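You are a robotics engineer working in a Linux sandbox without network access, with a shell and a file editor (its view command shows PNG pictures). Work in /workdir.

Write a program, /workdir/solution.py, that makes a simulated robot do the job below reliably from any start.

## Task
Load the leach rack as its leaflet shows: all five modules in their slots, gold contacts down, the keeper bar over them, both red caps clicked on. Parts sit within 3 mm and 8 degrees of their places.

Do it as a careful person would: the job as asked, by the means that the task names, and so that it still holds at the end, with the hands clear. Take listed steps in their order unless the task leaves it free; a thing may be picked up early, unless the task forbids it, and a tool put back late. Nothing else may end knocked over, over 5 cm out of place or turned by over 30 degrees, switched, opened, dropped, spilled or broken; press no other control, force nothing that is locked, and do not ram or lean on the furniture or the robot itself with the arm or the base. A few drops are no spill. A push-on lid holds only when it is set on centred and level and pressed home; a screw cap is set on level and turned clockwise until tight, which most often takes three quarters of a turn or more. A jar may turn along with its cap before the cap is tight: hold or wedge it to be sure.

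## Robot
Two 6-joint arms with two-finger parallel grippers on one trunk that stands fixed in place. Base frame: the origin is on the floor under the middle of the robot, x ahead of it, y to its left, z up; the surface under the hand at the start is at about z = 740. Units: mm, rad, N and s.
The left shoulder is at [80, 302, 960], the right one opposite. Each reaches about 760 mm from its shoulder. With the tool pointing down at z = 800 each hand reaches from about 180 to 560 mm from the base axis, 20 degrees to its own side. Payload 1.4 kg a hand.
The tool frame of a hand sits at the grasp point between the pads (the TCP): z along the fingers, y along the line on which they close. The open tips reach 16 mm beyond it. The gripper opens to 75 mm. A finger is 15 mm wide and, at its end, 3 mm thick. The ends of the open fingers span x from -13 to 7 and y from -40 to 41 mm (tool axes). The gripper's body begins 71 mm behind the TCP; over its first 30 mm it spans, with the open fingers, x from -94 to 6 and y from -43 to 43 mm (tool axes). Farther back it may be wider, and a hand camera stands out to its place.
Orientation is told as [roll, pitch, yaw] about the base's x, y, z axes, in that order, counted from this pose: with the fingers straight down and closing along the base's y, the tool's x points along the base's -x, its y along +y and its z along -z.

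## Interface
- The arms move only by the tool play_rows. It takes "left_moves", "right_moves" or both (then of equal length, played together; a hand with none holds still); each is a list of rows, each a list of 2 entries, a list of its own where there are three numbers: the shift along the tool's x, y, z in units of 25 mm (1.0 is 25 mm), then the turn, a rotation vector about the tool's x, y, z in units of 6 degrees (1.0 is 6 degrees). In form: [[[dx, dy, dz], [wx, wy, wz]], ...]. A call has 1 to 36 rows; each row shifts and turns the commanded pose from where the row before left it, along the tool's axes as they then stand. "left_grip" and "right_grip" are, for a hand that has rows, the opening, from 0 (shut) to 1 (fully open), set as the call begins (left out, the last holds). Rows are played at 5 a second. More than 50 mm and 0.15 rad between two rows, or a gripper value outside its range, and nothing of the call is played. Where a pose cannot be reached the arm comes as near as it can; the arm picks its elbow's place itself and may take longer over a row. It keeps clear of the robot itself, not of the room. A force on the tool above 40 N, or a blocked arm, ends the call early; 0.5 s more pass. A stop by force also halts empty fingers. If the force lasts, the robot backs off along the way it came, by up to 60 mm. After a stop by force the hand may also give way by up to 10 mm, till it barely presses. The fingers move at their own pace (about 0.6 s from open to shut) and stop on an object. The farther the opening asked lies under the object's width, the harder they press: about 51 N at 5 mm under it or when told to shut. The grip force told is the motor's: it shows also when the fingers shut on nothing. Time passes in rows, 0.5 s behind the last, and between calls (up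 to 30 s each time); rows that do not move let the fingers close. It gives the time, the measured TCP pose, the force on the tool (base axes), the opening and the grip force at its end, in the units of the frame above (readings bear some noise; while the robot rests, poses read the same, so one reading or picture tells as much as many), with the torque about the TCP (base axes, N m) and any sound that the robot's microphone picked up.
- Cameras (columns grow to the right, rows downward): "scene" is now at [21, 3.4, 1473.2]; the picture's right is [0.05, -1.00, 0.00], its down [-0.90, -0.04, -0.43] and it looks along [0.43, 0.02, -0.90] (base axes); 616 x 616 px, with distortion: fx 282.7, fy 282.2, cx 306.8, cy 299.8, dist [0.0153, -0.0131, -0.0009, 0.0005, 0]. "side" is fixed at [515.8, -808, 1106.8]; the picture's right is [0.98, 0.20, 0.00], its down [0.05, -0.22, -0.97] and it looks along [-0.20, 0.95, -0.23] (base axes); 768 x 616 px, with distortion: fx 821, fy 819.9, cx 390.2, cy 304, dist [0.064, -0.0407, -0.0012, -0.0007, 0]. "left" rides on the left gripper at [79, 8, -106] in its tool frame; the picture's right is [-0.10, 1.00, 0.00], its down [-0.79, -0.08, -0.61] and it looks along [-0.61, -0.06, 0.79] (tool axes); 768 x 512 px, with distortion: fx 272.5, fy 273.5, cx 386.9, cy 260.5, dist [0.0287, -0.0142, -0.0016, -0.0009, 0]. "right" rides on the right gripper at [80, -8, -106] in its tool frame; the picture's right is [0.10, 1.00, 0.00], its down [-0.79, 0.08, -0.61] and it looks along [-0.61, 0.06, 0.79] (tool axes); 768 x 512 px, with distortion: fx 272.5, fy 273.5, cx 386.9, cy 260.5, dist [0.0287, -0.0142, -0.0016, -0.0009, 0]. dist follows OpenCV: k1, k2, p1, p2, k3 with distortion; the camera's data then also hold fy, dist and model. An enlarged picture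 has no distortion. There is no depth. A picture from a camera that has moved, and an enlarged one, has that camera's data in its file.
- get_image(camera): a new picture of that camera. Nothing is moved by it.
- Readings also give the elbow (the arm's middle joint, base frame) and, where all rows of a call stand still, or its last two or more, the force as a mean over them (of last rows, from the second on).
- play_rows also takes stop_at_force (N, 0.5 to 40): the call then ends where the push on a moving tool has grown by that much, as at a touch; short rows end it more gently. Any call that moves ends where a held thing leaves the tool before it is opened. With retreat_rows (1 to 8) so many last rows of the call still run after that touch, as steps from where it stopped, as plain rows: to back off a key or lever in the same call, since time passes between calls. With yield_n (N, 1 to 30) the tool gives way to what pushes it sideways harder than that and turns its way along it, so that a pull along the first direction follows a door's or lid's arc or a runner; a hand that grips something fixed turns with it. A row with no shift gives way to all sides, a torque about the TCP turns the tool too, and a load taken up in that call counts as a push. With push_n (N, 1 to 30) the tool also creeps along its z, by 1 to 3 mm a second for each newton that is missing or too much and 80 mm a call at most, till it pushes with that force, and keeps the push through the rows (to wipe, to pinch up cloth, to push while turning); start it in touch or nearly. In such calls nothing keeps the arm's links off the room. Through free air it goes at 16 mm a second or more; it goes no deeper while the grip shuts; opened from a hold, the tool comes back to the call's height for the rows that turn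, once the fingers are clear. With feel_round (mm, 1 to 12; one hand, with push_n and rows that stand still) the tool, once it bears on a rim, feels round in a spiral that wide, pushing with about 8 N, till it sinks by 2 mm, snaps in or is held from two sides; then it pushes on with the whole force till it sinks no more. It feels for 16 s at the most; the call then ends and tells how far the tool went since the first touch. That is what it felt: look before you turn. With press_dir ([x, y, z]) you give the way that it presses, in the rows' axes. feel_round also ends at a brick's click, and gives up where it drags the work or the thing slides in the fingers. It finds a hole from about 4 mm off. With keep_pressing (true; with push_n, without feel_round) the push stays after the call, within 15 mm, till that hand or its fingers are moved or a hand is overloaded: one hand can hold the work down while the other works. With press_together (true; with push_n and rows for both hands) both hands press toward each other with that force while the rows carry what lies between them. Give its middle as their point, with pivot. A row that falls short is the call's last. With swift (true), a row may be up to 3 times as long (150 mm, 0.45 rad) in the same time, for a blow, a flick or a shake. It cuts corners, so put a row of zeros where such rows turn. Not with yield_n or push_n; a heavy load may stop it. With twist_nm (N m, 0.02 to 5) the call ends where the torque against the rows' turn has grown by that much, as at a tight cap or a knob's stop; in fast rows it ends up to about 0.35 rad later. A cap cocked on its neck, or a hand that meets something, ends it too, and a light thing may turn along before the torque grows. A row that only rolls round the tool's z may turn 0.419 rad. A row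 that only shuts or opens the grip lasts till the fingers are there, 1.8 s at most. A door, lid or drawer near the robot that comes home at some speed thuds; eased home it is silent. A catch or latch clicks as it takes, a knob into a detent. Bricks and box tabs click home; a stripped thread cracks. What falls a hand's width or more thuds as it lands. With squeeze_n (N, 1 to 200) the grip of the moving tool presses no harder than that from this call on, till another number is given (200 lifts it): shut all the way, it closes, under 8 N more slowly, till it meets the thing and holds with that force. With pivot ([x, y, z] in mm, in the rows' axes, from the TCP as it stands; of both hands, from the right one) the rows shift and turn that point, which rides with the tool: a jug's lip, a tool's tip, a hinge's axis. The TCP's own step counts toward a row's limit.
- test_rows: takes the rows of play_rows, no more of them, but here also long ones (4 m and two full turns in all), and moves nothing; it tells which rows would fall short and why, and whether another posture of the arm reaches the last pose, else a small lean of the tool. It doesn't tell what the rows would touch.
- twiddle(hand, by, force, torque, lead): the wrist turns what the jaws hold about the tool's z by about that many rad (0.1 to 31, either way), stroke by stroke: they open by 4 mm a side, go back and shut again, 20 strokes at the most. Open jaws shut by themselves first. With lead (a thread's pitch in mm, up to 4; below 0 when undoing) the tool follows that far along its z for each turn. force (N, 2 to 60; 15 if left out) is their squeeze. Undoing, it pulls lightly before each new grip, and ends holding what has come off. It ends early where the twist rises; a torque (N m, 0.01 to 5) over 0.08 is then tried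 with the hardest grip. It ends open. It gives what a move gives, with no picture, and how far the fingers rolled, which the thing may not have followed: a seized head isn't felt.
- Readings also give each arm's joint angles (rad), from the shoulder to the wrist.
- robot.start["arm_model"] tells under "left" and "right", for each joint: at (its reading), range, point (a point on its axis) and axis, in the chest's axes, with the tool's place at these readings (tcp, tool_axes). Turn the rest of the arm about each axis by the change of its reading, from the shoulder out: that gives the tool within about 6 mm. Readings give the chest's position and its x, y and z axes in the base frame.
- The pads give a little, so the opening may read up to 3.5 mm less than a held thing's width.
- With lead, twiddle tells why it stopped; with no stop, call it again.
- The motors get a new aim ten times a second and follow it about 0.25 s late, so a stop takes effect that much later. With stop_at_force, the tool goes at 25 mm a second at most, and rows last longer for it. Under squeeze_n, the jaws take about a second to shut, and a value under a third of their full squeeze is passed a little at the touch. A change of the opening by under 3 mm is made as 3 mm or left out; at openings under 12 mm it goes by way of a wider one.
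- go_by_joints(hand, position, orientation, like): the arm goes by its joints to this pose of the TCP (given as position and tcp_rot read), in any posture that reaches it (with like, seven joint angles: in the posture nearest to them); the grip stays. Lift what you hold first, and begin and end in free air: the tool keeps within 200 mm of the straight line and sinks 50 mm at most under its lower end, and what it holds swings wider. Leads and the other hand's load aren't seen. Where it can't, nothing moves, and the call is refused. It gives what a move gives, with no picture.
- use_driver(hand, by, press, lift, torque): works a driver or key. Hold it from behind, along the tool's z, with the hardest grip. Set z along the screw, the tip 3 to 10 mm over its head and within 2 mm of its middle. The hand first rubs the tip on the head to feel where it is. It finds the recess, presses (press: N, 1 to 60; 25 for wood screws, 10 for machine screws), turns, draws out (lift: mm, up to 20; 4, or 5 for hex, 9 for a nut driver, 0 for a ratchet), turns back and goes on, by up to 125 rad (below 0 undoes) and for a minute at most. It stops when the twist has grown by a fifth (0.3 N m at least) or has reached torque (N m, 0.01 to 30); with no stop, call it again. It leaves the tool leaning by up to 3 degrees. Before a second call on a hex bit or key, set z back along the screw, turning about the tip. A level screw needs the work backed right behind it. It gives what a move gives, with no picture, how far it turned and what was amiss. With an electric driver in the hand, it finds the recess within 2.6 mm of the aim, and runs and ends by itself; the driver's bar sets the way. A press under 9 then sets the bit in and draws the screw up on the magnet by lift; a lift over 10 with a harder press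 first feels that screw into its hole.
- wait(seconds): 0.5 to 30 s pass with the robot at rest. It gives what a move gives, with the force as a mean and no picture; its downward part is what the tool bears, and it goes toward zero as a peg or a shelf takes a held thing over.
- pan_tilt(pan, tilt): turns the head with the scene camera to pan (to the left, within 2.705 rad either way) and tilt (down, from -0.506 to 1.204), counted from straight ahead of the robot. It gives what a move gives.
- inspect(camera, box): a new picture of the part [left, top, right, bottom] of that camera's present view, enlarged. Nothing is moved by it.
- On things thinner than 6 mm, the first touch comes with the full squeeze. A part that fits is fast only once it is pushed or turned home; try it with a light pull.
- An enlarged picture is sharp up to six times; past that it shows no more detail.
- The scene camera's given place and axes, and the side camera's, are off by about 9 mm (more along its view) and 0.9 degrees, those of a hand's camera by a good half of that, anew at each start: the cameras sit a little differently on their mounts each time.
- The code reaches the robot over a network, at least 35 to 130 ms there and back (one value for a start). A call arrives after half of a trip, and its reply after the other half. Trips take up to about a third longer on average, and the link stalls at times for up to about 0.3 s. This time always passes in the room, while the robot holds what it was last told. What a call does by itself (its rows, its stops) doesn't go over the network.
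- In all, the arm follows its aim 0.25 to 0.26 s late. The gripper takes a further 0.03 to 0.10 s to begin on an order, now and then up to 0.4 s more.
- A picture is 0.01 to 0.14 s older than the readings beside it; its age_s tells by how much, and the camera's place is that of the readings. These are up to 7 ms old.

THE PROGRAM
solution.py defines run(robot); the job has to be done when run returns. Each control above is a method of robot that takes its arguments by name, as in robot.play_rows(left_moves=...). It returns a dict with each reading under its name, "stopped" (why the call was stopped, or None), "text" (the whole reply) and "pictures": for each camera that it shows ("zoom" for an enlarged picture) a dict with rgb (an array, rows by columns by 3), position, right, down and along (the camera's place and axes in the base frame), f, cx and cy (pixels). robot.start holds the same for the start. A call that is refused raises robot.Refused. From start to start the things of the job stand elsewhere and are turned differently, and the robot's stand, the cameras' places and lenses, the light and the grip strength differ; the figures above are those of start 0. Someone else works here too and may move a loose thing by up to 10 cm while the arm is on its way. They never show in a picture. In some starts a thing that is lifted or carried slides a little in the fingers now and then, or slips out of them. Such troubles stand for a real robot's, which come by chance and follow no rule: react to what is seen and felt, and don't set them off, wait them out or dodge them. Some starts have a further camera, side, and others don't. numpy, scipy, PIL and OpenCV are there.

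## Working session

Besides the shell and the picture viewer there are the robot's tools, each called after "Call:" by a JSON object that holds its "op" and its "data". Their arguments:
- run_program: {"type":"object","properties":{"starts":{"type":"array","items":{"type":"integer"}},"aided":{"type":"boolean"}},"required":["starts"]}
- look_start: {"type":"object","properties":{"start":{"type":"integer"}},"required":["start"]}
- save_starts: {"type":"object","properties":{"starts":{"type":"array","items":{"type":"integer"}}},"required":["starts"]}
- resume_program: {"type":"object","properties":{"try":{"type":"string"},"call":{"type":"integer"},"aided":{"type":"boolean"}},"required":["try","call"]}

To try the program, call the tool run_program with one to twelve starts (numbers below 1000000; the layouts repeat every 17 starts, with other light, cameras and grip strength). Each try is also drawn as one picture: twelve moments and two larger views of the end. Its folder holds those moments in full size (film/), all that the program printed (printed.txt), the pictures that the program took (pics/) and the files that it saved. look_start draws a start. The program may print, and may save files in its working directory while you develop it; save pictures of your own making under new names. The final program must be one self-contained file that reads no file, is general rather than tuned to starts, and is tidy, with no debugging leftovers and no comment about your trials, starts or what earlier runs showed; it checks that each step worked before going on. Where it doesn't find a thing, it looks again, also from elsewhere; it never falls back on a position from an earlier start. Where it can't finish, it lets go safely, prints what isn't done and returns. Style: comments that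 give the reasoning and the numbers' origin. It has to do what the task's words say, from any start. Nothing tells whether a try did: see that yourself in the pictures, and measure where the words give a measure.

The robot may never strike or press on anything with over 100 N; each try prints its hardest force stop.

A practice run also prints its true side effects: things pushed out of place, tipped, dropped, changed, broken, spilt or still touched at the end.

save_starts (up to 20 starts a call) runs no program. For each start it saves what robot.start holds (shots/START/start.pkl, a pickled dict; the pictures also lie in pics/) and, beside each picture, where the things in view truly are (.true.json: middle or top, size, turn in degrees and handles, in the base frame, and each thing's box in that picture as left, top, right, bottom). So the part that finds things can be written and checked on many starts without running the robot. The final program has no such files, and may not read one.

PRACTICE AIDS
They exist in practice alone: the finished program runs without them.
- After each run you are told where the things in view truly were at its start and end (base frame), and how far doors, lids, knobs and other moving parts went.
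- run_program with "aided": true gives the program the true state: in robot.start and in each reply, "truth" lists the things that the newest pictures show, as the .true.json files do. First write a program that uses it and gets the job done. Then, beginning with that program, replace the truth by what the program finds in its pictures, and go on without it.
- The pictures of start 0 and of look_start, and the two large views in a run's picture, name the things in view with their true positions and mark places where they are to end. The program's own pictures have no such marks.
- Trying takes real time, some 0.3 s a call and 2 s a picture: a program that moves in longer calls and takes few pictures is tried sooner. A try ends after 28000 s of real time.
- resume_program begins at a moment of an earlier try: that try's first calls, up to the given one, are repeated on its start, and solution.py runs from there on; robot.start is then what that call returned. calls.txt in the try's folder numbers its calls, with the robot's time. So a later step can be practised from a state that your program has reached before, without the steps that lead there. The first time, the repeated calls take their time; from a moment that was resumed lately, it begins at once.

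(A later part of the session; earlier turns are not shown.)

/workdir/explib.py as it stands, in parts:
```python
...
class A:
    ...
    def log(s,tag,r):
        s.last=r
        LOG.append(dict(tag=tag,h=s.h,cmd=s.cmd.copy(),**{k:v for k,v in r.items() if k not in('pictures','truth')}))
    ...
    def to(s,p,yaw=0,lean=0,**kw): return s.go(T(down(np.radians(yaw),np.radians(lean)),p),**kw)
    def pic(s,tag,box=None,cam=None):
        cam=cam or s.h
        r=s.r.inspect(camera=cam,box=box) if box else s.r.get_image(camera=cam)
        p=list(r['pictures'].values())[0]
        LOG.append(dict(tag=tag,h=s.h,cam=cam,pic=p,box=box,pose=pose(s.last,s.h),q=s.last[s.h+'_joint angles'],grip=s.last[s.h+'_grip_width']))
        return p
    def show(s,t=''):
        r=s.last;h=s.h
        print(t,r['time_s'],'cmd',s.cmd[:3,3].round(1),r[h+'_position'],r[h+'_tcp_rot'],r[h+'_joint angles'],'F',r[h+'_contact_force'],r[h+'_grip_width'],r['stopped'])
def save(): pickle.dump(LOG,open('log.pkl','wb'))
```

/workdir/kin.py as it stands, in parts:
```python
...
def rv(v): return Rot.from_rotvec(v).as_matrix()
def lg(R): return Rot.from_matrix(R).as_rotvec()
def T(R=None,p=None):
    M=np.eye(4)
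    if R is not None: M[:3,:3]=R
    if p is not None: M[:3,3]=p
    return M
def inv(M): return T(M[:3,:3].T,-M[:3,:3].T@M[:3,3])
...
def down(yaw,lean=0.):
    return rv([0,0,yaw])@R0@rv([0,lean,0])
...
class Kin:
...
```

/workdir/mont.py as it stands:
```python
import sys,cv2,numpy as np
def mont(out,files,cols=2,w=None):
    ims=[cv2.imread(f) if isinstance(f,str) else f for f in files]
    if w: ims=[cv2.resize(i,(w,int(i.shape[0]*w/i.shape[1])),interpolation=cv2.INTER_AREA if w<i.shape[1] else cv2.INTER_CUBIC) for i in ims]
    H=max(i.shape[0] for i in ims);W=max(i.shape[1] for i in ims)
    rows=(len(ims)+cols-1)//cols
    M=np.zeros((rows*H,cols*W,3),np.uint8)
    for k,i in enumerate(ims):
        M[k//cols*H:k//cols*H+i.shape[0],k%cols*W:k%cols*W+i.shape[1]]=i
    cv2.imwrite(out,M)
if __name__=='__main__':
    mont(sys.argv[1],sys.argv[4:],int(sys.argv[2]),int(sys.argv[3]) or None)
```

View /workdir/v/a.png

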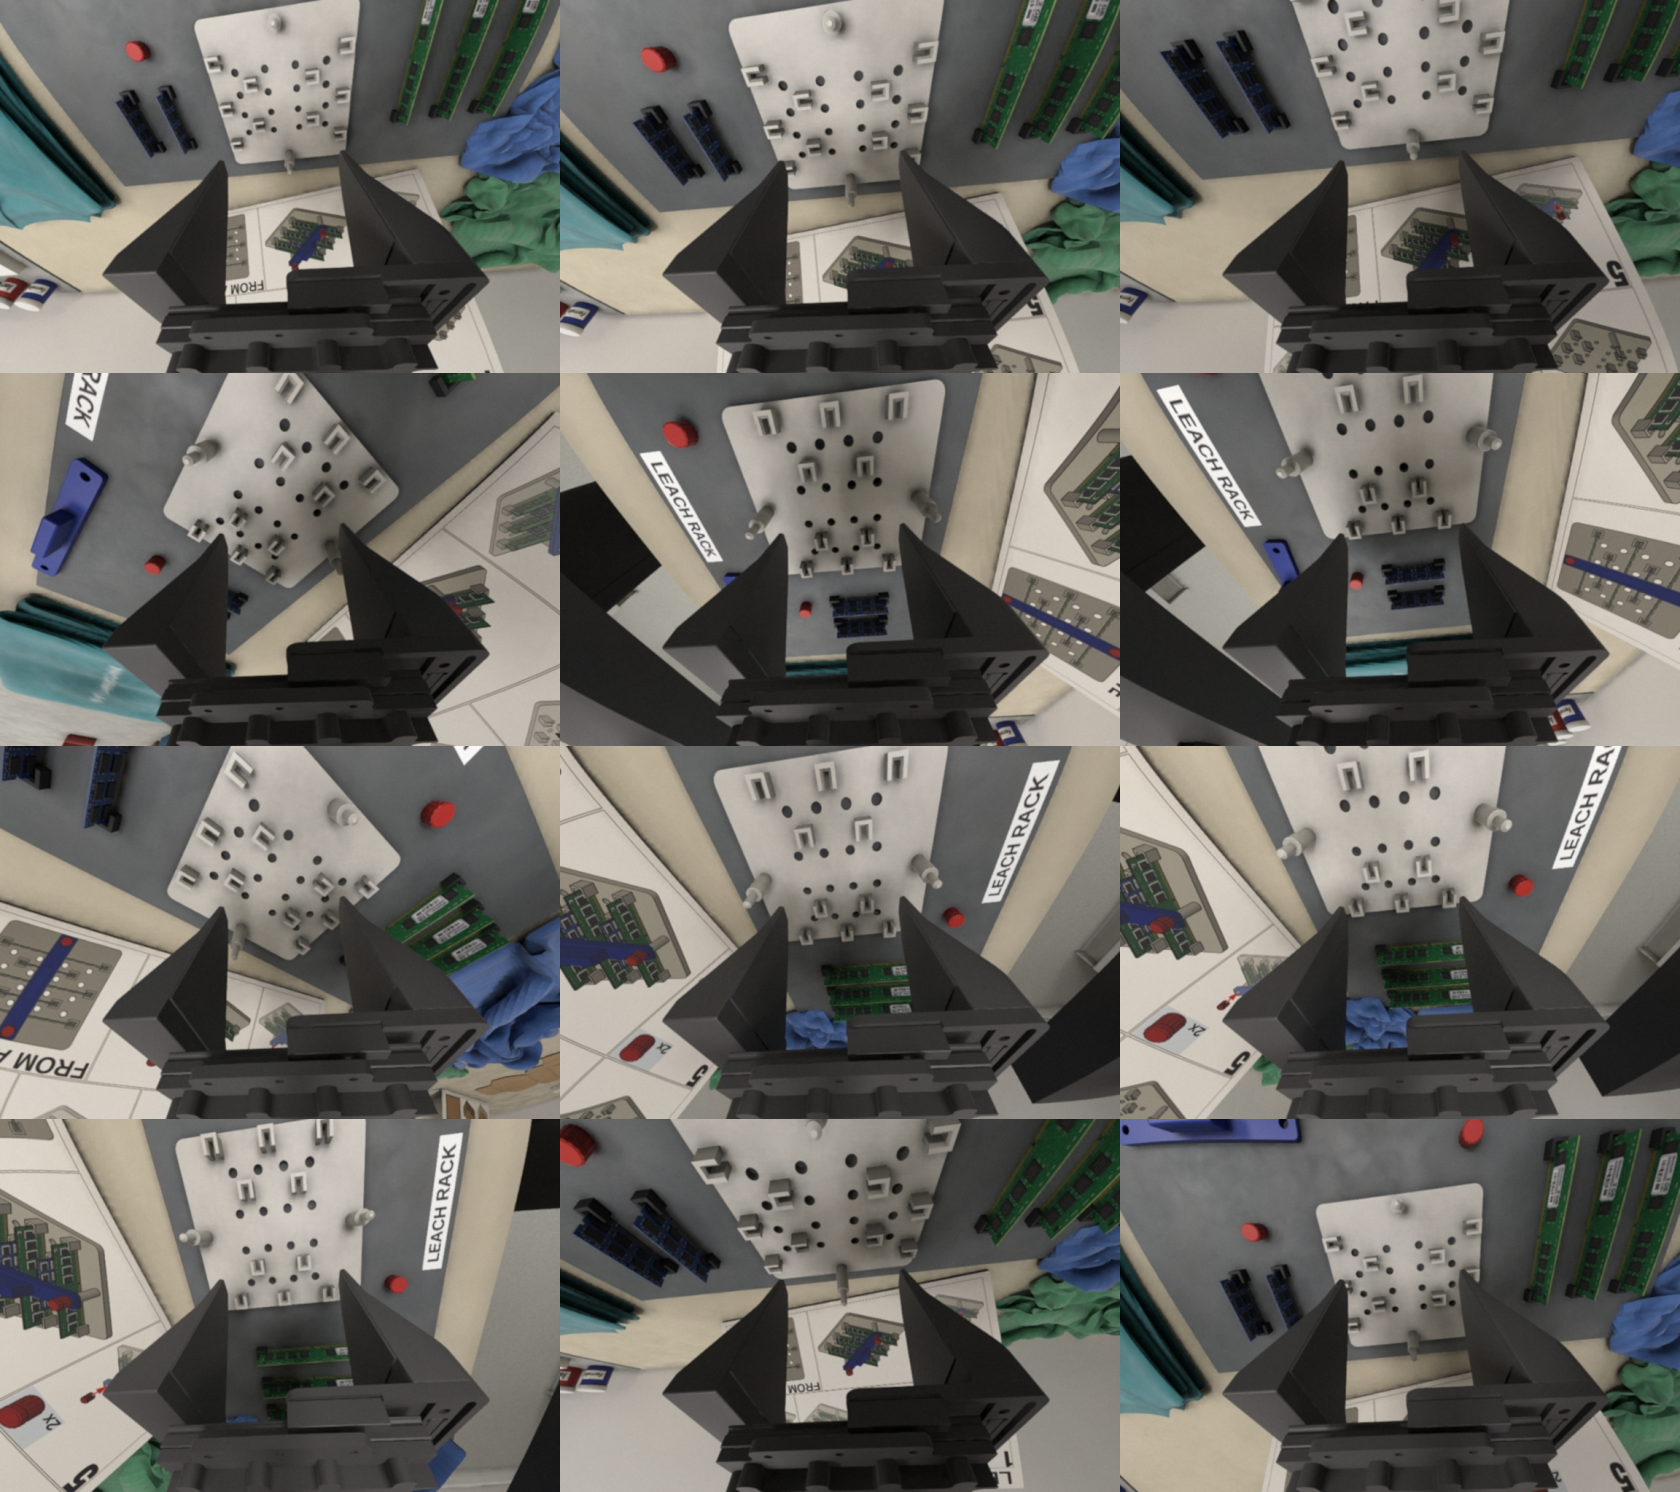

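View /workdir/v/b.png

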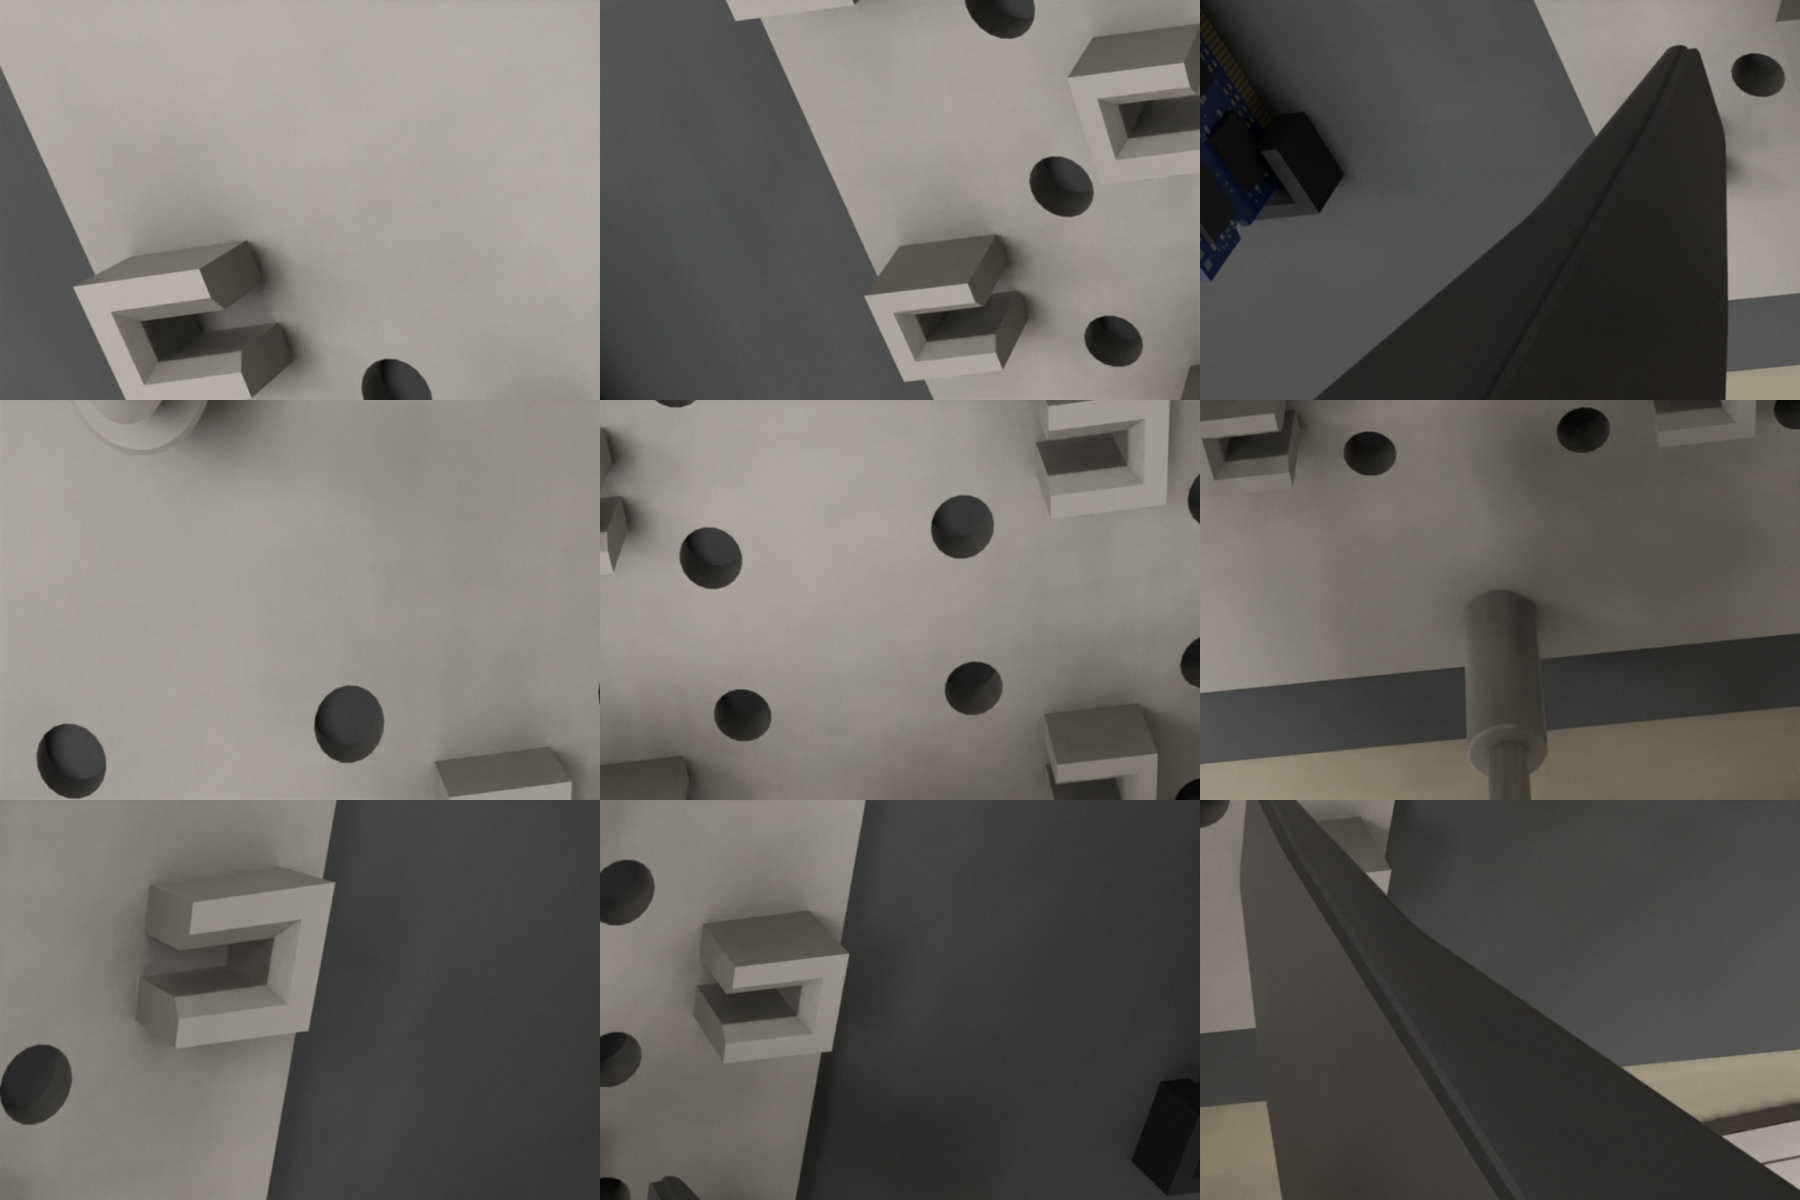

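```bash
cd /workdir; cat > dv.py <<'E'
import pickle,numpy as np,cv2,glob
from mont import mont
from kin import *
np.set_printoptions(suppress=True,precision=3,linewidth=170)
def load(n=None,k=0):
    d=sorted(glob.glob('runs/*'))[-1] if n is None else sorted(glob.glob(f'runs/{n:03d}_*'))[k]
    return pickle.load(open(d+'/log.pkl','rb'))
def bgr(l):
    if 'pic' in l: l=l['pic']
    return np.ascontiguousarray(l['rgb'][:,:,::-1])
def pics(L,f=lambda t:True): return [l for l in L if 'pic' in l and f(l['tag'])]
E
python3 - <<E
from dv import *
P={l['tag']:l for l in pics(load(4))}
mont('v/a.png',[bgr(P[t]) for t in ('z4','z5','shut','shutz')],2)
E
```

```text
(no output)
```

View /workdir/v/a.png

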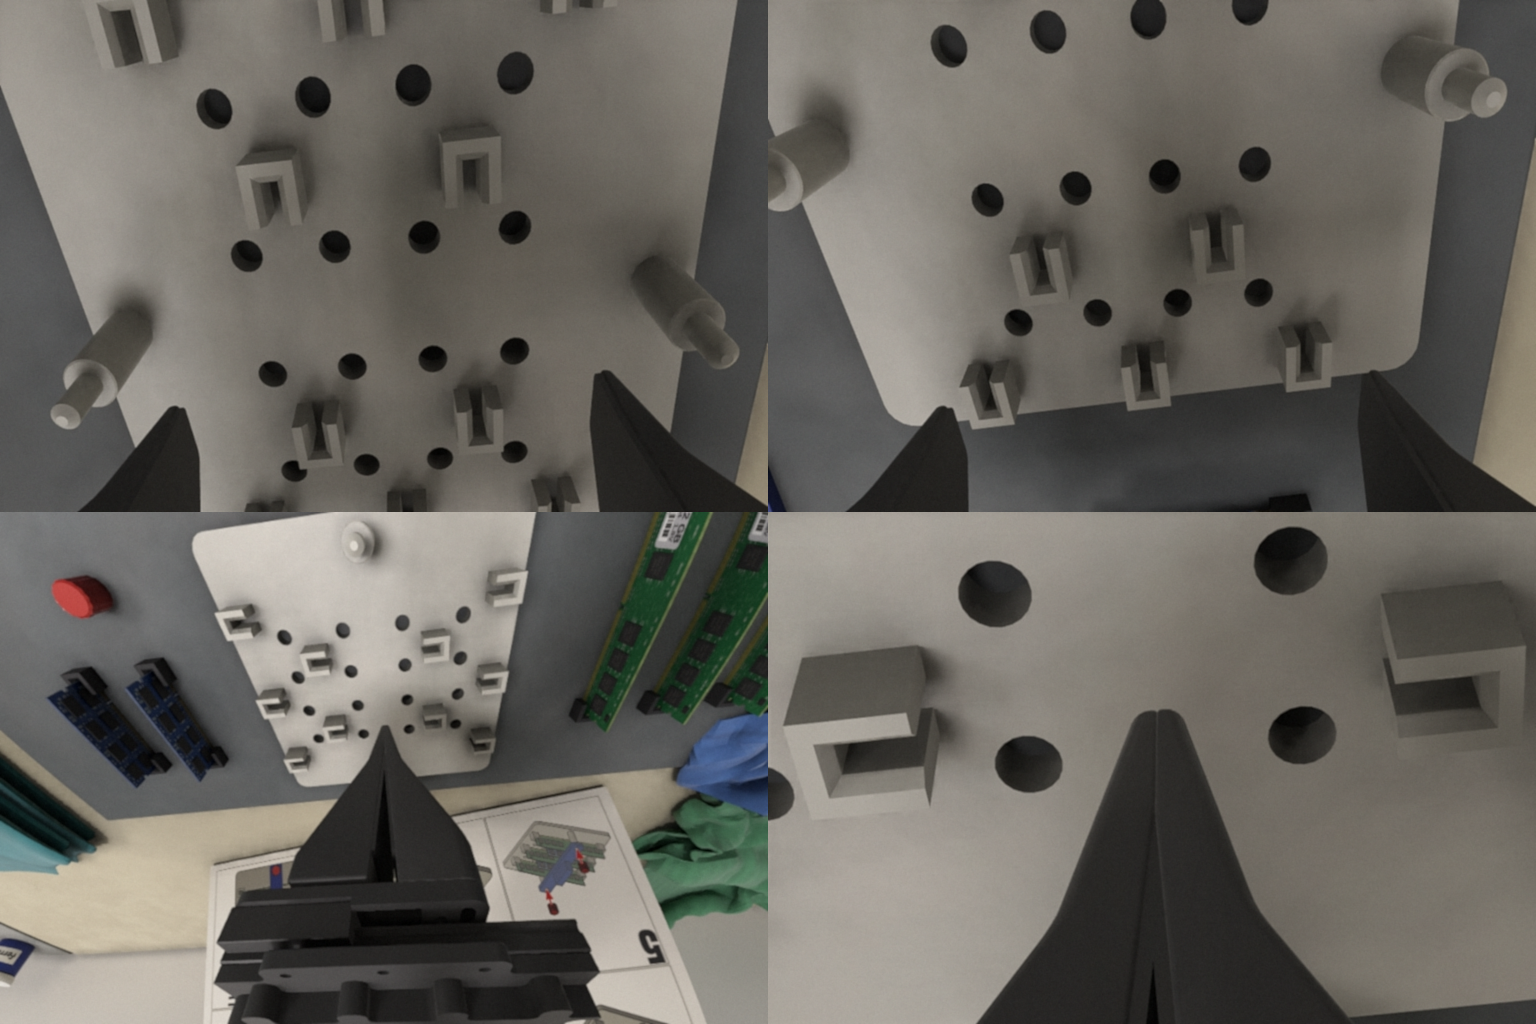

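```bash
cd /workdir; cat >> dv.py <<'E'
def camT(p): return T(Rot.from_matrix(np.array([p['right'],p['down'],p['along']]).T).as_matrix(),p['position'])
def KD(p): return np.array([[p['f'],0,p['cx']],[0,p.get('fy',p['f']),p['cy']],[0,0,1.]]),np.array(p.get('dist',[0]*5),float)
def proj(p,C,X):
    X=np.asarray(X,float).reshape(-1,3);Y=(X-C[:3,3])@C[:3,:3];K,D=KD(p)
    return cv2.projectPoints(Y,np.zeros(3),np.zeros(3),K,D)[0].reshape(-1,2)
def ray(p,uv):
    K,D=KD(p);n=cv2.undistortPoints(np.asarray(uv,float).reshape(-1,1,2),K,D).reshape(-1,2)
    return np.c_[n,np.ones(len(n))]
def onz(p,C,uv,z):
    d=ray(p,uv)@C[:3,:3].T
    return C[:3,3]+d*((z-C[2,3])/d[:,2])[:,None]
E
cat > a1.py <<'E'
from dv import *
from scipy.optimize import least_squares
def blobs(p):
    g=cv2.cvtColor(p['rgb'],cv2.COLOR_RGB2GRAY).astype(np.float32)
    k=int(p['f']/272*22)|1
    bg=cv2.morphologyEx(cv2.GaussianBlur(g,(0,0),1),cv2.MORPH_CLOSE,cv2.getStructuringElement(cv2.MORPH_ELLIPSE,(k,k)))
    r=g/(bg+1);out=[]
    up=cv2.resize(r,None,fx=3,fy=3,interpolation=cv2.INTER_CUBIC)
    for c in cv2.findContours((up<0.68).astype(np.uint8),cv2.RETR_LIST,cv2.CHAIN_APPROX_NONE)[0]:
        if len(c)<25: continue
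        (x,y),(a,b),t=cv2.fitEllipse(c)
        if not a>0.5*b: continue
        q=(c[:,0]-[x,y])@np.array([[np.cos(np.radians(t)),-np.sin(np.radians(t))],[np.sin(np.radians(t)),np.cos(np.radians(t))]])
        e=np.hypot(q[:,0]/a*2,q[:,1]/b*2)
        if e.std()<0.05: out.append([(x-1)/3,(y-1)/3,b/3])
    return np.array(out)
if __name__=='__main__':
  L=pics(load(4),lambda t:t[0] in 'vz')
  def holes(a): return np.array([[x,y,0] for x in(-a[1],-a[0],a[0],a[1]) for y in (-a[3],-a[2],a[2],a[3])])
  H=holes([10,30,16,48]);obs=[]
  for l in L:
    p=l['pic'];C=camT(p);B=blobs(p);W=onz(p,C,B[:,:2],756)[:,:2]-[420,70]
    best=None
    for w in W:
      for h in H:
        d=w-h[:2]
        if np.hypot(*d)>25: continue
        D=np.linalg.norm(W[:,None]-d-H[None,:,:2],axis=2);sc=(np.maximum(0,6-D.min(0))).sum()
        if best is None or sc>best[0]: best=(sc,D)
    D=best[1];ok=D.min(0)<7;uv=B[D.argmin(0)[ok],:2]
    obs.append((l,ok,uv))
  def res(x,k):
    l,ok,uv=obs[k];return (proj(l['pic'],camT(l['pic'])@T(rv(x[:3]),x[3:6]),holes([x[6],30,x[7],x[8]])[ok]+[420,70,756])-uv).ravel()
  out=[]
  for k,(l,ok,uv) in enumerate(obs):
    s=least_squares(res,np.r_[np.zeros(6),10,16,48],args=(k,),loss='soft_l1',f_scale=.3)
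    C=camT(l['pic']);Ct=C@T(rv(s.x[:3]),s.x[3:6]);Tt=Ct@inv(C)@l['pose']
    print(l['tag'],ok.sum(),s.fun.std().round(2),s.x[6:],'rot',np.degrees(lg(Tt[:3,:3]@l['pose'][:3,:3].T)),'tcp',Tt[:3,3]-l['pose'][:3,3])
E
python3 a1.py
```

```text
v0 16 0.06 [10.023 14.569 43.603] rot [ 1.168 -2.167 -0.744] tcp [ 20.059  -2.578 -30.049]
z0 16 0.03 [10.007 14.549 43.623] rot [ 0.97  -2.002 -0.798] tcp [ 20.191  -2.436 -30.127]
v1 16 0.08 [10.021 14.581 43.607] rot [ 1.157 -1.97  -0.793] tcp [ 19.795  -1.907 -24.855]
z1 16 0.05 [10.004 14.55  43.62 ] rot [ 1.044 -1.885 -0.844] tcp [ 19.766  -1.993 -25.055]
v2 12 0.05 [10.008 14.578 43.66 ] rot [ 1.059 -2.112 -1.05 ] tcp [ -5.39   -3.467 -25.33 ]
z2 8 0.03 [11.601 16.87  50.596] rot [ 0.987 -2.033 -1.036] tcp [-11.719  -3.413   2.511]
v3 11 0.06 [ 9.976 14.585 43.622] rot [ 0.709 -1.589 -0.822] tcp [ -6.11  -14.27  -24.977]
z3 11 0.04 [ 9.996 14.559 43.64 ] rot [ 0.758 -1.687 -0.812] tcp [ -6.412 -14.327 -25.04 ]
v4 11 0.05 [ 9.97  14.588 43.585] rot [ 0.687 -1.659 -0.76 ] tcp [-19.851 -19.609 -24.4  ]
z4 12 0.07 [10.001 14.55  43.622] rot [ 0.798 -1.453 -0.815] tcp [-19.848 -19.528 -24.421]
v5 9 0.05 [ 9.984 14.545 43.563] rot [ 0.417 -1.965 -0.782] tcp [-19.541 -16.494 -24.944]
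z5 11 0.19 [ 9.996 14.529 43.623] rot [ 0.623 -1.747 -0.81 ] tcp [  0.525 -16.563 -25.17 ]
v6 14 0.04 [10.027 14.547 43.569] rot [ 1.471 -1.885 -1.154] tcp [ 13.838  11.617 -24.564]
z6 14 0.03 [ 9.999 14.544 43.618] rot [ 1.403 -1.807 -1.201] tcp [ 13.924  11.422 -24.623]
v7 10 0.04 [ 9.993 14.623 43.697] rot [ 2.032 -1.411 -0.824] tcp [-18.395  19.003 -23.354]
z7 15 0.06 [10.005 14.545 43.62 ] rot [ 1.646 -1.574 -0.901] tcp [  1.672  19.311 -23.761]
v8 9 0.03 [10.001 14.529 43.55 ] rot [ 1.598 -1.808 -1.13 ] tcp [-19.743  14.502 -23.854]
z8 9 0.02 [10.    14.545 43.637] rot [ 1.596 -1.474 -1.129] tcp [-19.305  14.327 -23.683]
v9 12 0.03 [ 9.982 14.523 43.551] rot [ 1.649 -1.789 -0.922] tcp [-20.407   8.458 -31.12 ]
z9 11 0.03 [ 9.997 14.541 43.613] rot [ 1.747 -1.607 -0.926] tcp [-20.06    8.228 -30.857]
v10 14 0.07 [ 9.978 14.588 43.66 ] rot [ 1.286 -1.708 -0.425] tcp [ 24.015  -0.698 -13.346]
z10 14 0.12 [10.011 14.567 43.683] rot [ 1.303 -1.654 -0.46 ] tcp [ 23.94   -0.866 -13.441]
v11 12 0.09 [ 9.992 14.573 43.455] rot [ 1.082 -2.861 -1.253] tcp [ -2.966  -2.983 -32.627]
z11 10 0.05 [ 9.999 14.542 43.567] rot [ 0.795 -2.479 -1.34 ] tcp [ -2.871  -2.873 -32.345]
```

```bash
cd /workdir; cat > a2.py <<'E'
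from dv import *
from a1 import blobs
from scipy.optimize import least_squares
H=np.array([[x,y,0] for x in(-33,-11,11,33) for y in (-48,-16,16,48)],float)
def solve(p,c=[420,70,756]):
    C=camT(p);B=blobs(p);W=onz(p,C,B[:,:2],756)[:,:2]-c[:2];best=None
    for w in W:
      for h in H:
        d=w-h[:2]
        if np.hypot(*d)>18: continue
        D=np.linalg.norm(W[:,None]-d-H[None,:,:2],axis=2);sc=(np.maximum(0,6-D.min(0))).sum()-0.3*np.hypot(*d)
        if best is None or sc>best[0]: best=(sc,D)
    D=best[1];ok=D.min(0)<7;uv=B[D.argmin(0)[ok],:2]
    s=least_squares(lambda x:(proj(p,C@T(rv(x[:3]),x[3:6]),H[ok]+c)-uv).ravel(),np.zeros(6),loss='soft_l1',f_scale=.3)
    return C@T(rv(s.x[:3]),s.x[3:6]),ok.sum(),s.fun.std()
if __name__=='__main__':
  L=pics(load(4),lambda t:t[0] in 'vz' or t in('full',))
  for l in L:
    Ct,n,e=solve(l['pic']);C=camT(l['pic']);Tt=Ct@inv(C)@l['pose']
    print(l['tag'],n,e.round(2),'rot',np.degrees(lg(Tt[:3,:3]@l['pose'][:3,:3].T)),'tcp',Tt[:3,3]-l['pose'][:3,3],'cam',Ct[:3,3]-C[:3,3], (inv(l['pose'])@C)[:3,3])
E
python3 a2.py
```

```text
v0 16 0.07 rot [ 1.159 -2.06  -0.747] tcp [13.921 -1.899 -8.026] cam [ 10.315  -2.941 -10.746] [  79.114    8.046 -106.291]
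z0 16 0.04 rot [ 0.967 -1.956 -0.799] tcp [13.959 -1.714 -8.127] cam [ 10.551  -2.336 -10.729] [  79.114    8.046 -106.291]
v1 16 0.09 rot [ 1.148 -1.904 -0.796] tcp [13.661 -1.283 -7.898] cam [ 10.329  -2.252 -10.385] [  79.119    8.236 -106.435]
z1 16 0.06 rot [ 1.04  -1.848 -0.846] tcp [13.603 -1.356 -8.101] cam [ 10.384  -2.059 -10.524] [  79.119    8.236 -106.435]
v2 13 0.07 rot [ 0.938 -1.876 -1.071] tcp [13.023 -3.221 -7.901] cam [  9.802  -3.401 -10.408] [  79.02     8.006 -106.518]
z2 8 0.04 rot [ 0.987 -1.96  -1.037] tcp [-9.249 -3.459 -8.038] cam [-12.629  -3.774 -10.66 ] [  79.02     8.006 -106.518]
v3 15 0.07 rot [ 0.791 -1.717 -0.796] tcp [ 9.935 -9.615 -8.94 ] cam [  7.554 -10.415  -9.582] [  79.396    8.958 -106.371]
z3 15 0.05 rot [ 0.797 -1.669 -0.801] tcp [ 9.775 -9.652 -9.044] cam [  7.49  -10.458  -9.637] [  79.396    8.958 -106.371]
v4 14 0.07 rot [ 0.758 -1.531 -0.779] tcp [  0.949 -13.681  -8.078] cam [ -0.851 -15.223  -6.799] [  79.944    8.339 -106.352]
z4 15 0.07 rot [ 0.78  -1.433 -0.819] tcp [  0.879 -13.565  -8.269] cam [ -0.683 -15.156  -6.973] [  79.944    8.339 -106.352]
v5 12 0.05 rot [ 0.288 -1.812 -0.802] tcp [  1.336 -13.929  -7.826] cam [ -0.869 -14.557  -7.199] [  79.928    8.059 -106.669]
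z5 11 0.2 rot [ 0.633 -1.751 -0.816] tcp [  1.253 -14.254  -8.276] cam [ -0.831 -15.524  -7.168] [  79.928    8.059 -106.669]
v6 14 0.06 rot [ 1.502 -1.737 -1.14 ] tcp [ 8.641  7.319 -8.694] cam [  4.41    5.762 -11.894] [  78.611    7.817 -106.468]
z6 14 0.04 rot [ 1.414 -1.775 -1.198] tcp [ 8.639  7.184 -8.848] cam [  4.287   5.852 -12.009] [  78.611    7.817 -106.468]
v7 13 0.06 rot [ 1.848 -1.524 -0.853] tcp [ 0.565 13.063 -7.855] cam [ -3.428   9.8   -10.675] [  79.093    7.173 -106.349]
z7 15 0.06 rot [ 1.674 -1.568 -0.9  ] tcp [ 0.7   13.106 -7.96 ] cam [ -3.441  10.164 -10.536] [  79.093    7.173 -106.349]
v8 12 0.03 rot [ 1.782 -1.594 -1.11 ] tcp [-0.664 11.343 -7.616] cam [ -5.155   8.224 -10.347] [  79.066    7.456 -106.564]
z8 11 0.02 rot [ 1.612 -1.5   -1.127] tcp [-0.387 11.394 -7.758] cam [ -4.733   8.583 -10.23 ] [  79.066    7.456 -106.564]
v9 16 0.05 rot [ 1.643 -1.749 -0.912] tcp [ -1.546   9.03  -12.502] cam [ -6.048   5.544 -13.927] [  78.988    7.217 -106.362]
z9 14 0.04 rot [ 1.737 -1.639 -0.928] tcp [ -1.195   8.756 -12.459] cam [ -5.47    5.064 -13.941] [  79.082    7.217 -106.329]
v10 14 0.08 rot [ 1.302 -1.778 -0.42 ] tcp [14.502  0.008 -0.725] cam [12.579 -0.591 -4.152] [  78.771    8.156 -106.031]
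z10 14 0.13 rot [ 1.31  -1.708 -0.456] tcp [14.489 -0.164 -0.875] cam [12.647 -0.701 -4.158] [  78.771    8.156 -106.031]
v11 16 0.11 rot [ 0.952 -2.483 -1.296] tcp [ 11.931  -2.484 -13.333] cam [  6.763  -3.404 -15.367] [  79.003    8.314 -106.679]
z11 14 0.06 rot [ 0.827 -2.316 -1.327] tcp [ 11.948  -2.545 -13.465] cam [  7.145  -3.173 -15.36 ] [  79.003    8.314 -106.679]
full 15 0.07 rot [ 1.074 -1.813 -0.793] tcp [14.006 -0.033 -7.87 ] cam [ 10.892  -0.776 -10.392] [  78.952    7.856 -106.292]
```

```bash
cd /workdir; cat > reach.py <<'E'
from dv import *
st=pickle.load(open('shots/0/start.pkl','rb'))
K={h:Kin(st,h) for h in('left','right')}
k=K['left']
# wrist-4 distance needed: closed form
def need(h,G):
    k=K[h];M=k.M
    # wrist centre = intersection of joints 5,6
    a,b=k.ax[4],k.ax[5];t=np.linalg.lstsq(np.c_[a,-b],k.pt[5]-k.pt[4],rcond=None)[0];W=k.pt[4]+a*t[0]
    w=(inv(M)@np.r_[W,1]);d45=np.linalg.norm(np.cross(W-k.pt[3],k.ax[3]))
    Wg=(G@w)[:3];base=k.pt[0];r=Wg[:2]-base[:2];u=np.r_[r/np.linalg.norm(r),0];n=np.cross([0,0,1],u)
    z=G[:3,2];zp=z-n*(z@n);zp/=np.linalg.norm(zp)
    P4=Wg-zp*d45;S=np.r_[base[:2],960]+20*u
    q6=np.arctan2(np.cross(n-z*(z@n),G[:3,1])@-z,n@G[:3,1])
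    return np.linalg.norm(P4-S),np.degrees(q6),w,d45
print(need('left',T(down(0),[420,70,840])), np.linalg.norm(k.pt[2]-k.pt[1]),np.linalg.norm(k.pt[3]-k.pt[2]))
for rx,ry in sorted({(420,70),(520,-80),(470,-30),(570,20),(470,20),(420,-80),(470,70),(520,-30),(420,-30),(470,-130),(420,20)}):
    print('rack',rx,ry)
    for h,sg in(('left',1),('right',-1)):
        s=f'  {h:5s}'
        for lean,off in((0,0),(0,40),(-15,40),(-30,40),(-40,40)):
            pk=[need(h,T(down(0,np.radians(lean)),[rx-30-off,ry+y,790]))[0] for y in(135,180,225)]
            pl=[need(h,T(down(-sg*np.pi/2,np.radians(lean)),[rx+x,ry+sg*off,800]))[0] for x in(-44,0,44)]
            s+=' | '+' '.join('%3d'%v for v in pk)+' > '+' '.join('%3d'%v for v in pl)
        print(s)
        s='     +  '
        for lean,off in((0,0),(0,40),(15,40),(30,40),(40,40)):
            pk=[need(h,T(down(0,np.radians(lean)),[rx-30+off,ry+y,790]))[0] for y in(135,180,225)]
            pl=[need(h,T(down(sg*np.pi/2,np.radians(lean)),[rx+x,ry+sg*off,800])) for x in(-44,0,44)]
            s+='| '+' '.join('%3d'%v for v in pk)+' > '+' '.join('%3d'%v[0] for v in pl)+'(%d)'%pl[0][1]
        if h=='left':print(s)
E
python3 reach.py
```

```text
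(np.float64(460.879413718684), np.float64(29.651950951341508), array([ -44.014,    0.004, -166.307,    1.   ]), np.float64(74.0264746444073)) 264.0067423381455 252.2539593346356
rack 420 -80
  left  | 432 410 391 > 515 542 571 | 400 375 355 > 484 512 543 | 352 324 300 > 437 469 502 | 305 273 245 > 392 426 462 | 275 241 210 > 363 399 437
     +  | 432 410 391 > 448 479 511(136)| 466 445 427 > 420 453 487(133)| 516 497 482 > 378 414 451(129)| 563 545 531 > 342 381 421(128)| 591 574 560 > 323 363 404(129)
  right | 500 532 565 > 399 433 469 | 472 506 541 > 376 411 449 | 432 468 505 > 344 383 422 | 393 432 472 > 317 358 400 | 370 411 452 > 301 345 388
rack 420 -30
  left  | 407 389 375 > 476 505 536 | 373 353 337 > 447 477 510 | 321 298 279 > 404 438 473 | 270 242 220 > 363 399 438 | 237 206 181 > 337 376 416
     +  | 407 389 375 > 414 447 481(132)| 443 426 413 > 388 423 460(127)| 495 480 468 > 351 389 428(123)| 543 529 519 > 320 361 403(121)| 572 558 548 > 304 347 390(121)
  right | 535 569 604 > 433 464 498 | 509 544 581 > 406 439 475 | 472 510 548 > 368 405 443 | 437 477 518 > 334 374 414 | 415 457 499 > 313 355 397
rack 420 20
  left  | 387 373 364 > 439 471 504 | 351 336 326 > 412 445 480 | 295 278 266 > 374 410 447 | 239 218 203 > 338 377 417 | 203 179 162 > 316 358 400
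     +  | 387 373 364 > 382 418 455(126)| 424 411 403 > 360 398 436(121)| 479 467 460 > 329 369 410(116)| 528 518 511 > 304 347 390(113)| 557 547 541 > 293 337 381(112)
  right | 573 608 644 > 468 498 529 | 548 585 623 > 440 471 504 | 514 553 592 > 398 432 467 | 481 522 564 > 357 395 433 | 462 504 547 > 332 372 412
rack 420 70
  left  | 372 364 360 > 406 439 475 | 334 325 321 > 381 417 454 | 276 265 260 > 348 387 426 | 216 202 197 > 319 361 402 | 177 161 155 > 303 346 389
     +  | 372 364 360 > 355 393 432(120)| 410 403 400 > 337 377 417(114)| 466 460 457 > 313 354 397(108)| 517 510 508 > 296 340 384(104)| 546 540 538 > 290 335 379(101)
  right | 612 648 686 > 507 534 564 | 589 627 666 > 476 505 536 | 557 597 637 > 430 462 496 | 527 569 611 > 386 421 457 | 509 552 595 > 357 394 432
rack 470 -130
  left  | 501 477 456 > 584 612 641 | 469 443 421 > 553 582 613 | 421 393 367 > 507 538 571 | 374 342 313 > 461 495 531 | 345 310 279 > 432 468 505
     +  | 501 477 456 > 518 549 581(136)| 534 511 492 > 490 522 556(133)| 584 563 545 > 447 483 519(130)| 630 610 594 > 411 449 487(130)| 657 638 622 > 391 430 470(131)
  right | 507 534 563 > 411 449 488 | 475 504 535 > 393 432 473 | 428 460 493 > 371 413 454 | 382 417 453 > 355 398 441 | 353 389 428 > 347 391 435
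rack 470 -30
  left  | 452 435 422 > 509 540 573 | 416 398 384 > 482 515 549 | 362 341 325 > 442 478 514 | 307 283 264 > 405 443 482 | 273 246 225 > 381 421 462
     +  | 452 435 422 > 451 486 522(128)| 488 472 461 > 428 465 502(123)| 542 528 517 > 394 433 473(120)| 590 577 568 > 367 408 451(118)| 619 607 597 > 353 396 439(118)
  right | 570 602 635 > 469 502 538 | 542 575 610 > 444 479 516 | 501 537 574 > 410 448 487 | 461 500 539 > 379 420 461 | 437 477 517 > 361 403 445
rack 470 20
  left  | 433 421 413 > 475 508 543 | 396 383 374 > 450 485 521 | 339 323 313 > 415 453 491 | 281 263 250 > 383 423 464 | 243 223 209 > 363 405 448
     +  | 433 421 413 > 423 460 498(122)| 471 460 452 > 403 441 481(118)| 526 516 510 > 374 415 457(113)| 576 567 561 > 353 396 439(110)| 605 596 590 > 343 387 431(109)
  right | 606 639 674 > 502 534 567 | 579 614 650 > 475 508 543 | 541 578 616 > 437 472 510 | 504 543 583 > 400 438 478 | 481 522 563 > 377 418 459
rack 470 70
  left  | 420 412 410 > 444 479 516 | 382 373 370 > 422 459 497 | 322 312 309 > 392 431 472 | 261 249 245 > 366 408 450 | 221 208 203 > 352 395 438
     +  | 420 412 410 > 398 437 477(116)| 459 452 449 > 382 422 463(111)| 515 509 507 > 360 403 445(106)| 566 560 558 > 346 390 434(102)| 595 590 588 > 341 385 430(99)
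  right | 643 678 714 > 538 568 599 | 618 654 691 > 509 540 573 | 582 620 659 > 467 501 536 | 548 588 629 > 425 462 500 | 526 568 610 > 399 438 477
rack 520 -80
  left  | 518 499 483 > 579 610 643 | 483 463 446 > 552 584 618 | 430 407 388 > 511 546 582 | 376 351 329 > 472 510 548 | 342 315 291 > 448 487 527
     +  | 518 499 483 > 520 555 591(128)| 553 536 521 > 497 533 570(125)| 606 590 577 > 461 500 539(122)| 655 639 627 > 432 472 513(121)| 683 668 656 > 416 458 500(122)
  right | 576 604 634 > 479 516 554 | 545 574 605 > 459 498 537 | 498 530 563 > 433 474 515 | 452 486 522 > 412 454 497 | 422 458 496 > 400 443 487
rack 520 -30
  left  | 497 482 470 > 545 578 612 | 461 444 432 > 519 554 590 | 405 386 372 > 483 520 557 | 348 327 310 > 448 487 528 | 312 289 271 > 427 468 509
     +  | 497 482 470 > 491 527 565(124)| 534 520 509 > 470 508 546(120)| 589 576 566 > 439 479 520(116)| 638 626 617 > 414 456 499(115)| 667 655 646 > 401 445 488(115)
  right | 607 637 669 > 507 542 579 | 577 609 642 > 484 521 559 | 533 567 602 > 453 492 532 | 490 526 564 > 425 466 508 | 463 500 539 > 409 451 494
rack 570 20
  left  | 528 518 511 > 553 589 626 | 490 479 472 > 531 569 607 | 430 418 410 > 502 541 582 | 370 356 347 > 475 517 558 | 331 316 306 > 459 502 545
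     +  | 528 518 511 > 508 547 587(116)| 566 557 551 > 492 532 573(112)| 623 614 609 > 468 511 553(108)| 673 665 660 > 451 495 538(106)| 703 695 690 > 443 488 532(105)
  right | 677 707 739 > 576 611 647 | 648 679 712 > 553 589 626 | 603 637 672 > 520 558 597 | 560 595 632 > 489 529 570 | 532 569 607 > 470 512 554
```

```bash
cd /workdir; cat > a3.py <<'E'
from dv import *
from a2 import solve
from scipy.optimize import least_squares
L=pics(load(4));full=[l for l in L if l['tag']=='full'][0];tl=[l['pic'] for l in L if l['tag']=='tile']
C,_,_=solve(full['pic']);C=T(None,[-420,-70,-756])@C
names='h w y0 y1 m ym s ys c x'.split()
def pts(a,sg):
    h,w,y0,y1,m,ym,s,ys,c,x=a
    return {k:[x+v[0],sg*v[1],v[2]] for k,v in dict(ocn=(-w,y1,h),oon=(-w,y0,h),mon=(-m,y0,h),mcn=(-m,ym,h),mcf=(m,ym,h),mof=(m,y0,h),oof=(w,y0,h),ocf=(w,y1,h),son=(-s,y0,h-c),sof=(s,y0,h-c),scn=(-s,ys,h-c),scf=(s,ys,h-c),bon=(-w,y0,0),bcn=(-w,y1,0),bsn=(-s,y0,0),bsf=(s,y0,0),bof=(w,y0,0)).items()}
A=dict(ocn=(75,288),oon=(199,269),mon=(210,298),mcn=(111,313),mcf=(144,384),mof=(240,372),son=(226,308),sof=(242,352),scf=(158,361),bon=(247,241),bcn=(133,257),bof=(291,356),bsf=(278,323))
B=dict(ocn=(334,883),oon=(192,903),mon=(190,934),mcn=(301,920),mcf=(287,1002),mof=(175,1017),oof=(177,1047),ocf=(308,1030),son=(184,950),sof=(175,996),scn=(274,938),scf=(268,986),bon=(150,885),bcn=(277,867),bsn=(146,933),bsf=(142,975),bof=(136,1021))
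def res(a):
    r=[]
    for D,sg,p,o in((A,-1,tl[0],[0,0]),(B,1,tl[6],[0,800])):
        P=pts(a,sg);r.append((proj(p,C,[P[k] for k in D])-((np.array(list(D.values()))-o)*768/600-.5)).ravel())
    return np.concatenate(r)
s=least_squares(res,[14,6,60,72,3,69,1.7,67,3,-44]);print(dict(zip(names,s.x.round(2))),s.fun.std())
# rectified top views
ims=[]
for t,z in(('z4',14),('z7',14),('z1',0),('z0',0)):
    l=[l for l in L if l['tag']==t][0];C,_,_=solve(l['pic']);C=T(None,[-420,-70,-756])@C
    g=np.mgrid[-90:90:.25,-90:90:.25];X=np.c_[g[0].ravel(),g[1].ravel(),np.full(g[0].size,z)]
    uv=proj(l['pic'],C,X).astype(np.float32).reshape(720,720,2);ims.append(cv2.remap(bgr(l),uv,None,cv2.INTER_LINEAR))
mont('v/a.png',ims[:1]+ims[3:],2)
E
python3 a3.py
cat > e2.py <<'E'
def run(robot):
    L=A(robot,'left');R=A(robot,'right')
    L.to([400,160,860],0,grip=0,still=2); L.show()
    L.to([370,160,800],0,still=2); L.show()
    L.to([360,160,780],0,still=2,step=10); L.show()
    L.pic('a');L.pic('s',[380,340,560,530],'side')
    L.to([360,160,775],0,still=2,step=10); L.show()
    L.pic('s',[380,340,560,530],'side')
    for i in range(1,10):
        L.to([360,160-4*i,775],0,still=2,step=10); L.show()
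    L.pic('s',[380,340,560,530],'side')
    L.to([360,170,860],0,still=2); L.show()
    L.pic('a')
    save()
E
cat kin.py explib.py e2.py > solution.py
```

```text
{'h': np.float64(13.7), 'w': np.float64(5.92), 'y0': np.float64(58.51), 'y1': np.float64(71.42), 'm': np.float64(3.41), 'ym': np.float64(68.99), 's': np.float64(1.98), 'ys': np.float64(67.59), 'c': np.float64(2.05), 'x': np.float64(-43.74)} 2.326053169275168
```

Call:
{"op": "run_program", "data": {"starts": [0]}}

```text
start 0: the program ran to its end; ended at 20 s after 19 calls; force stops 0; side effects: none; picture: runs/005_start0/film.png
truly, at the start (base frame, mm): scrap module middle [390.0, 205.0, 764.0], turned 0.0 degrees; laptop scrap module middle [430.0, -60.0, 763.0], turned 0.0 degrees; scrap module middle [390.0, 250.0, 764.0], turned 0.0 degrees; laptop scrap module middle [430.0, -105.0, 763.0], turned 0.0 degrees; scrap module middle [390.0, 295.0, 764.0], turned 0.0 degrees; keeper bar middle [275.0, -80.0, 762.0], turned -7.0 degrees; post cap middle [358.0, -68.0, 756.0], turned 126.0 degrees; post cap middle [308.0, 134.0, 757.0], turned 171.0 degrees; folded scrub top middle [409.0, -374.0, 769.0], turned -89.0 degrees; folded scrub top middle [426.0, -369.0, 749.0], turned -91.0 degrees; blue scrub top middle [420.0, 535.0, 758.0], its own corners (two of the hem, then the upper outer ends) [[337.0, 731.0, 742.0], [204.0, 380.0, 741.0], [512.0, 314.0, 741.0], [481.0, 813.0, 747.0]], the middle of its top edge [535.0, 536.0, 752.0], 38% lying open; rack kit board middle [390.0, 70.0, 749.0], turned -90.0 degrees; leach rack middle [420.0, 70.0, 776.0], turned -90.0 degrees
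truly, at the end (base frame, mm): scrap module middle [390.0, 205.0, 764.0], turned 0.0 degrees; laptop scrap module middle [430.0, -60.0, 763.0], turned 0.0 degrees; scrap module middle [390.0, 250.0, 764.0], turned 0.0 degrees; laptop scrap module middle [430.0, -105.0, 763.0], turned 0.0 degrees; scrap module middle [390.0, 295.0, 764.0], turned 0.0 degrees; keeper bar middle [275.0, -80.0, 762.0], turned -7.0 degrees; post cap middle [358.0, -68.0, 756.0], turned 126.0 degrees; post cap middle [308.0, 134.0, 757.0], turned 171.0 degrees; rack kit board middle [390.0, 70.0, 749.0], turned -90.0 degrees; leach rack middle [420.0, 69.0, 776.0], turned -90.0 degrees; folded scrub top middle [409.0, -374.0, 769.0], turned -89.0 degrees; folded scrub top middle [426.0, -369.0, 749.0], turned -91.0 degrees; leach rack leaflet middle [676.0, 71.0, 873.0], turned -80.0 degrees; blue scrub top middle [420.0, 535.0, 758.0], its own corners (two of the hem, then the upper outer ends) [[337.0, 731.0, 742.0], [204.0, 380.0, 741.0], [512.0, 314.0, 741.0], [481.0, 813.0, 747.0]], the middle of its top edge [535.0, 536.0, 752.0], 38% lying open
 2.6 cmd [400. 160. 860.] [396.1, 161.6, 862.3] [-0.011, 0.008, -0.002] [0.344, 0.585, 0.0, 1.539, 1.021, 1.559, 0.342] F [-5.9, 2.3, -0.9] 0.0 None
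 4.2 cmd [370. 160. 800.] [372.7, 158.8, 805.4] [-0.016, -0.005, -0.002] [0.372, 0.59, 0.0, 1.778, 0.763, 1.557, 0.37] F [1.2, 0.6, 1.9] 0.0 None
 5.8 cmd [360. 160. 780.] [362.4, 158.3, 785.8] [-0.016, -0.004, -0.002] [0.382, 0.604, 0.0, 1.85, 0.677, 1.557, 0.38] F [0.7, 0.8, 2.8] 0.0 None
 7.2 cmd [360. 160. 775.] [362.5, 158.0, 780.5] [-0.016, -0.004, -0.002] [0.382, 0.618, 0.0, 1.854, 0.663, 1.557, 0.38] F [0.1, 0.1, 2.0] 0.0 None
 8.4 cmd [360. 156. 775.] [360.2, 155.3, 778.7] [-0.014, 0.002, -0.002] [0.393, 0.623, 0.0, 1.854, 0.661, 1.557, 0.391] F [-1.0, 2.1, 1.5] 0.0 None
 9.6 cmd [360. 152. 775.] [358.4, 151.8, 778.0] [-0.014, 0.004, -0.002] [0.401, 0.625, 0.0, 1.854, 0.661, 1.557, 0.401] F [-3.5, 2.1, 1.0] 0.0 None
 10.8 cmd [360. 148. 775.] [358.2, 148.2, 776.7] [-0.014, 0.005, -0.002] [0.412, 0.632, 0.0, 1.845, 0.663, 1.557, 0.41] F [-3.8, 2.5, 0.3] 0.0 None
 11.9 cmd [360. 144. 775.] [359.1, 143.7, 777.4] [-0.015, 0.0, -0.002] [0.421, 0.635, 0.0, 1.838, 0.663, 1.557, 0.419] F [-4.2, 3.0, 0.4] 0.0 None
 13.1 cmd [360. 140. 775.] [358.8, 143.0, 777.1] [-0.006, 0.0, 0.001] [0.428, 0.637, 0.0, 1.833, 0.668, 1.566, 0.428] F [-5.5, 4.4, 1.2] 0.0 None
 14.3 cmd [360. 136. 775.] [358.4, 142.5, 777.3] [0.005, 0.002, 0.0] [0.433, 0.641, 0.0, 1.826, 0.679, 1.576, 0.433] F [-5.2, 5.4, 1.5] 0.0 None
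 15.5 cmd [360. 132. 775.] [358.3, 142.1, 777.3] [0.017, 0.002, 0.0] [0.438, 0.646, 0.0, 1.817, 0.688, 1.585, 0.438] F [-3.7, 5.9, 1.0] 0.0 None
 16.7 cmd [360. 128. 775.] [358.1, 141.1, 777.7] [0.03, 0.004, 0.0] [0.447, 0.651, 0.0, 1.808, 0.7, 1.595, 0.447] F [-3.5, 6.0, 1.7] 0.0 None
 17.8 cmd [360. 124. 775.] [358.0, 140.2, 777.8] [0.04, 0.005, 0.002] [0.452, 0.656, 0.0, 1.799, 0.709, 1.604, 0.454] F [-4.4, 6.2, 2.8] 0.0 None
 19.7 cmd [360. 170. 860.] [358.5, 172.5, 851.6] [0.023, 0.005, 0.004] [0.365, 0.468, 0.0, 1.768, 0.92, 1.59, 0.368] F [-0.9, -0.9, -2.6] 0.0 None
```

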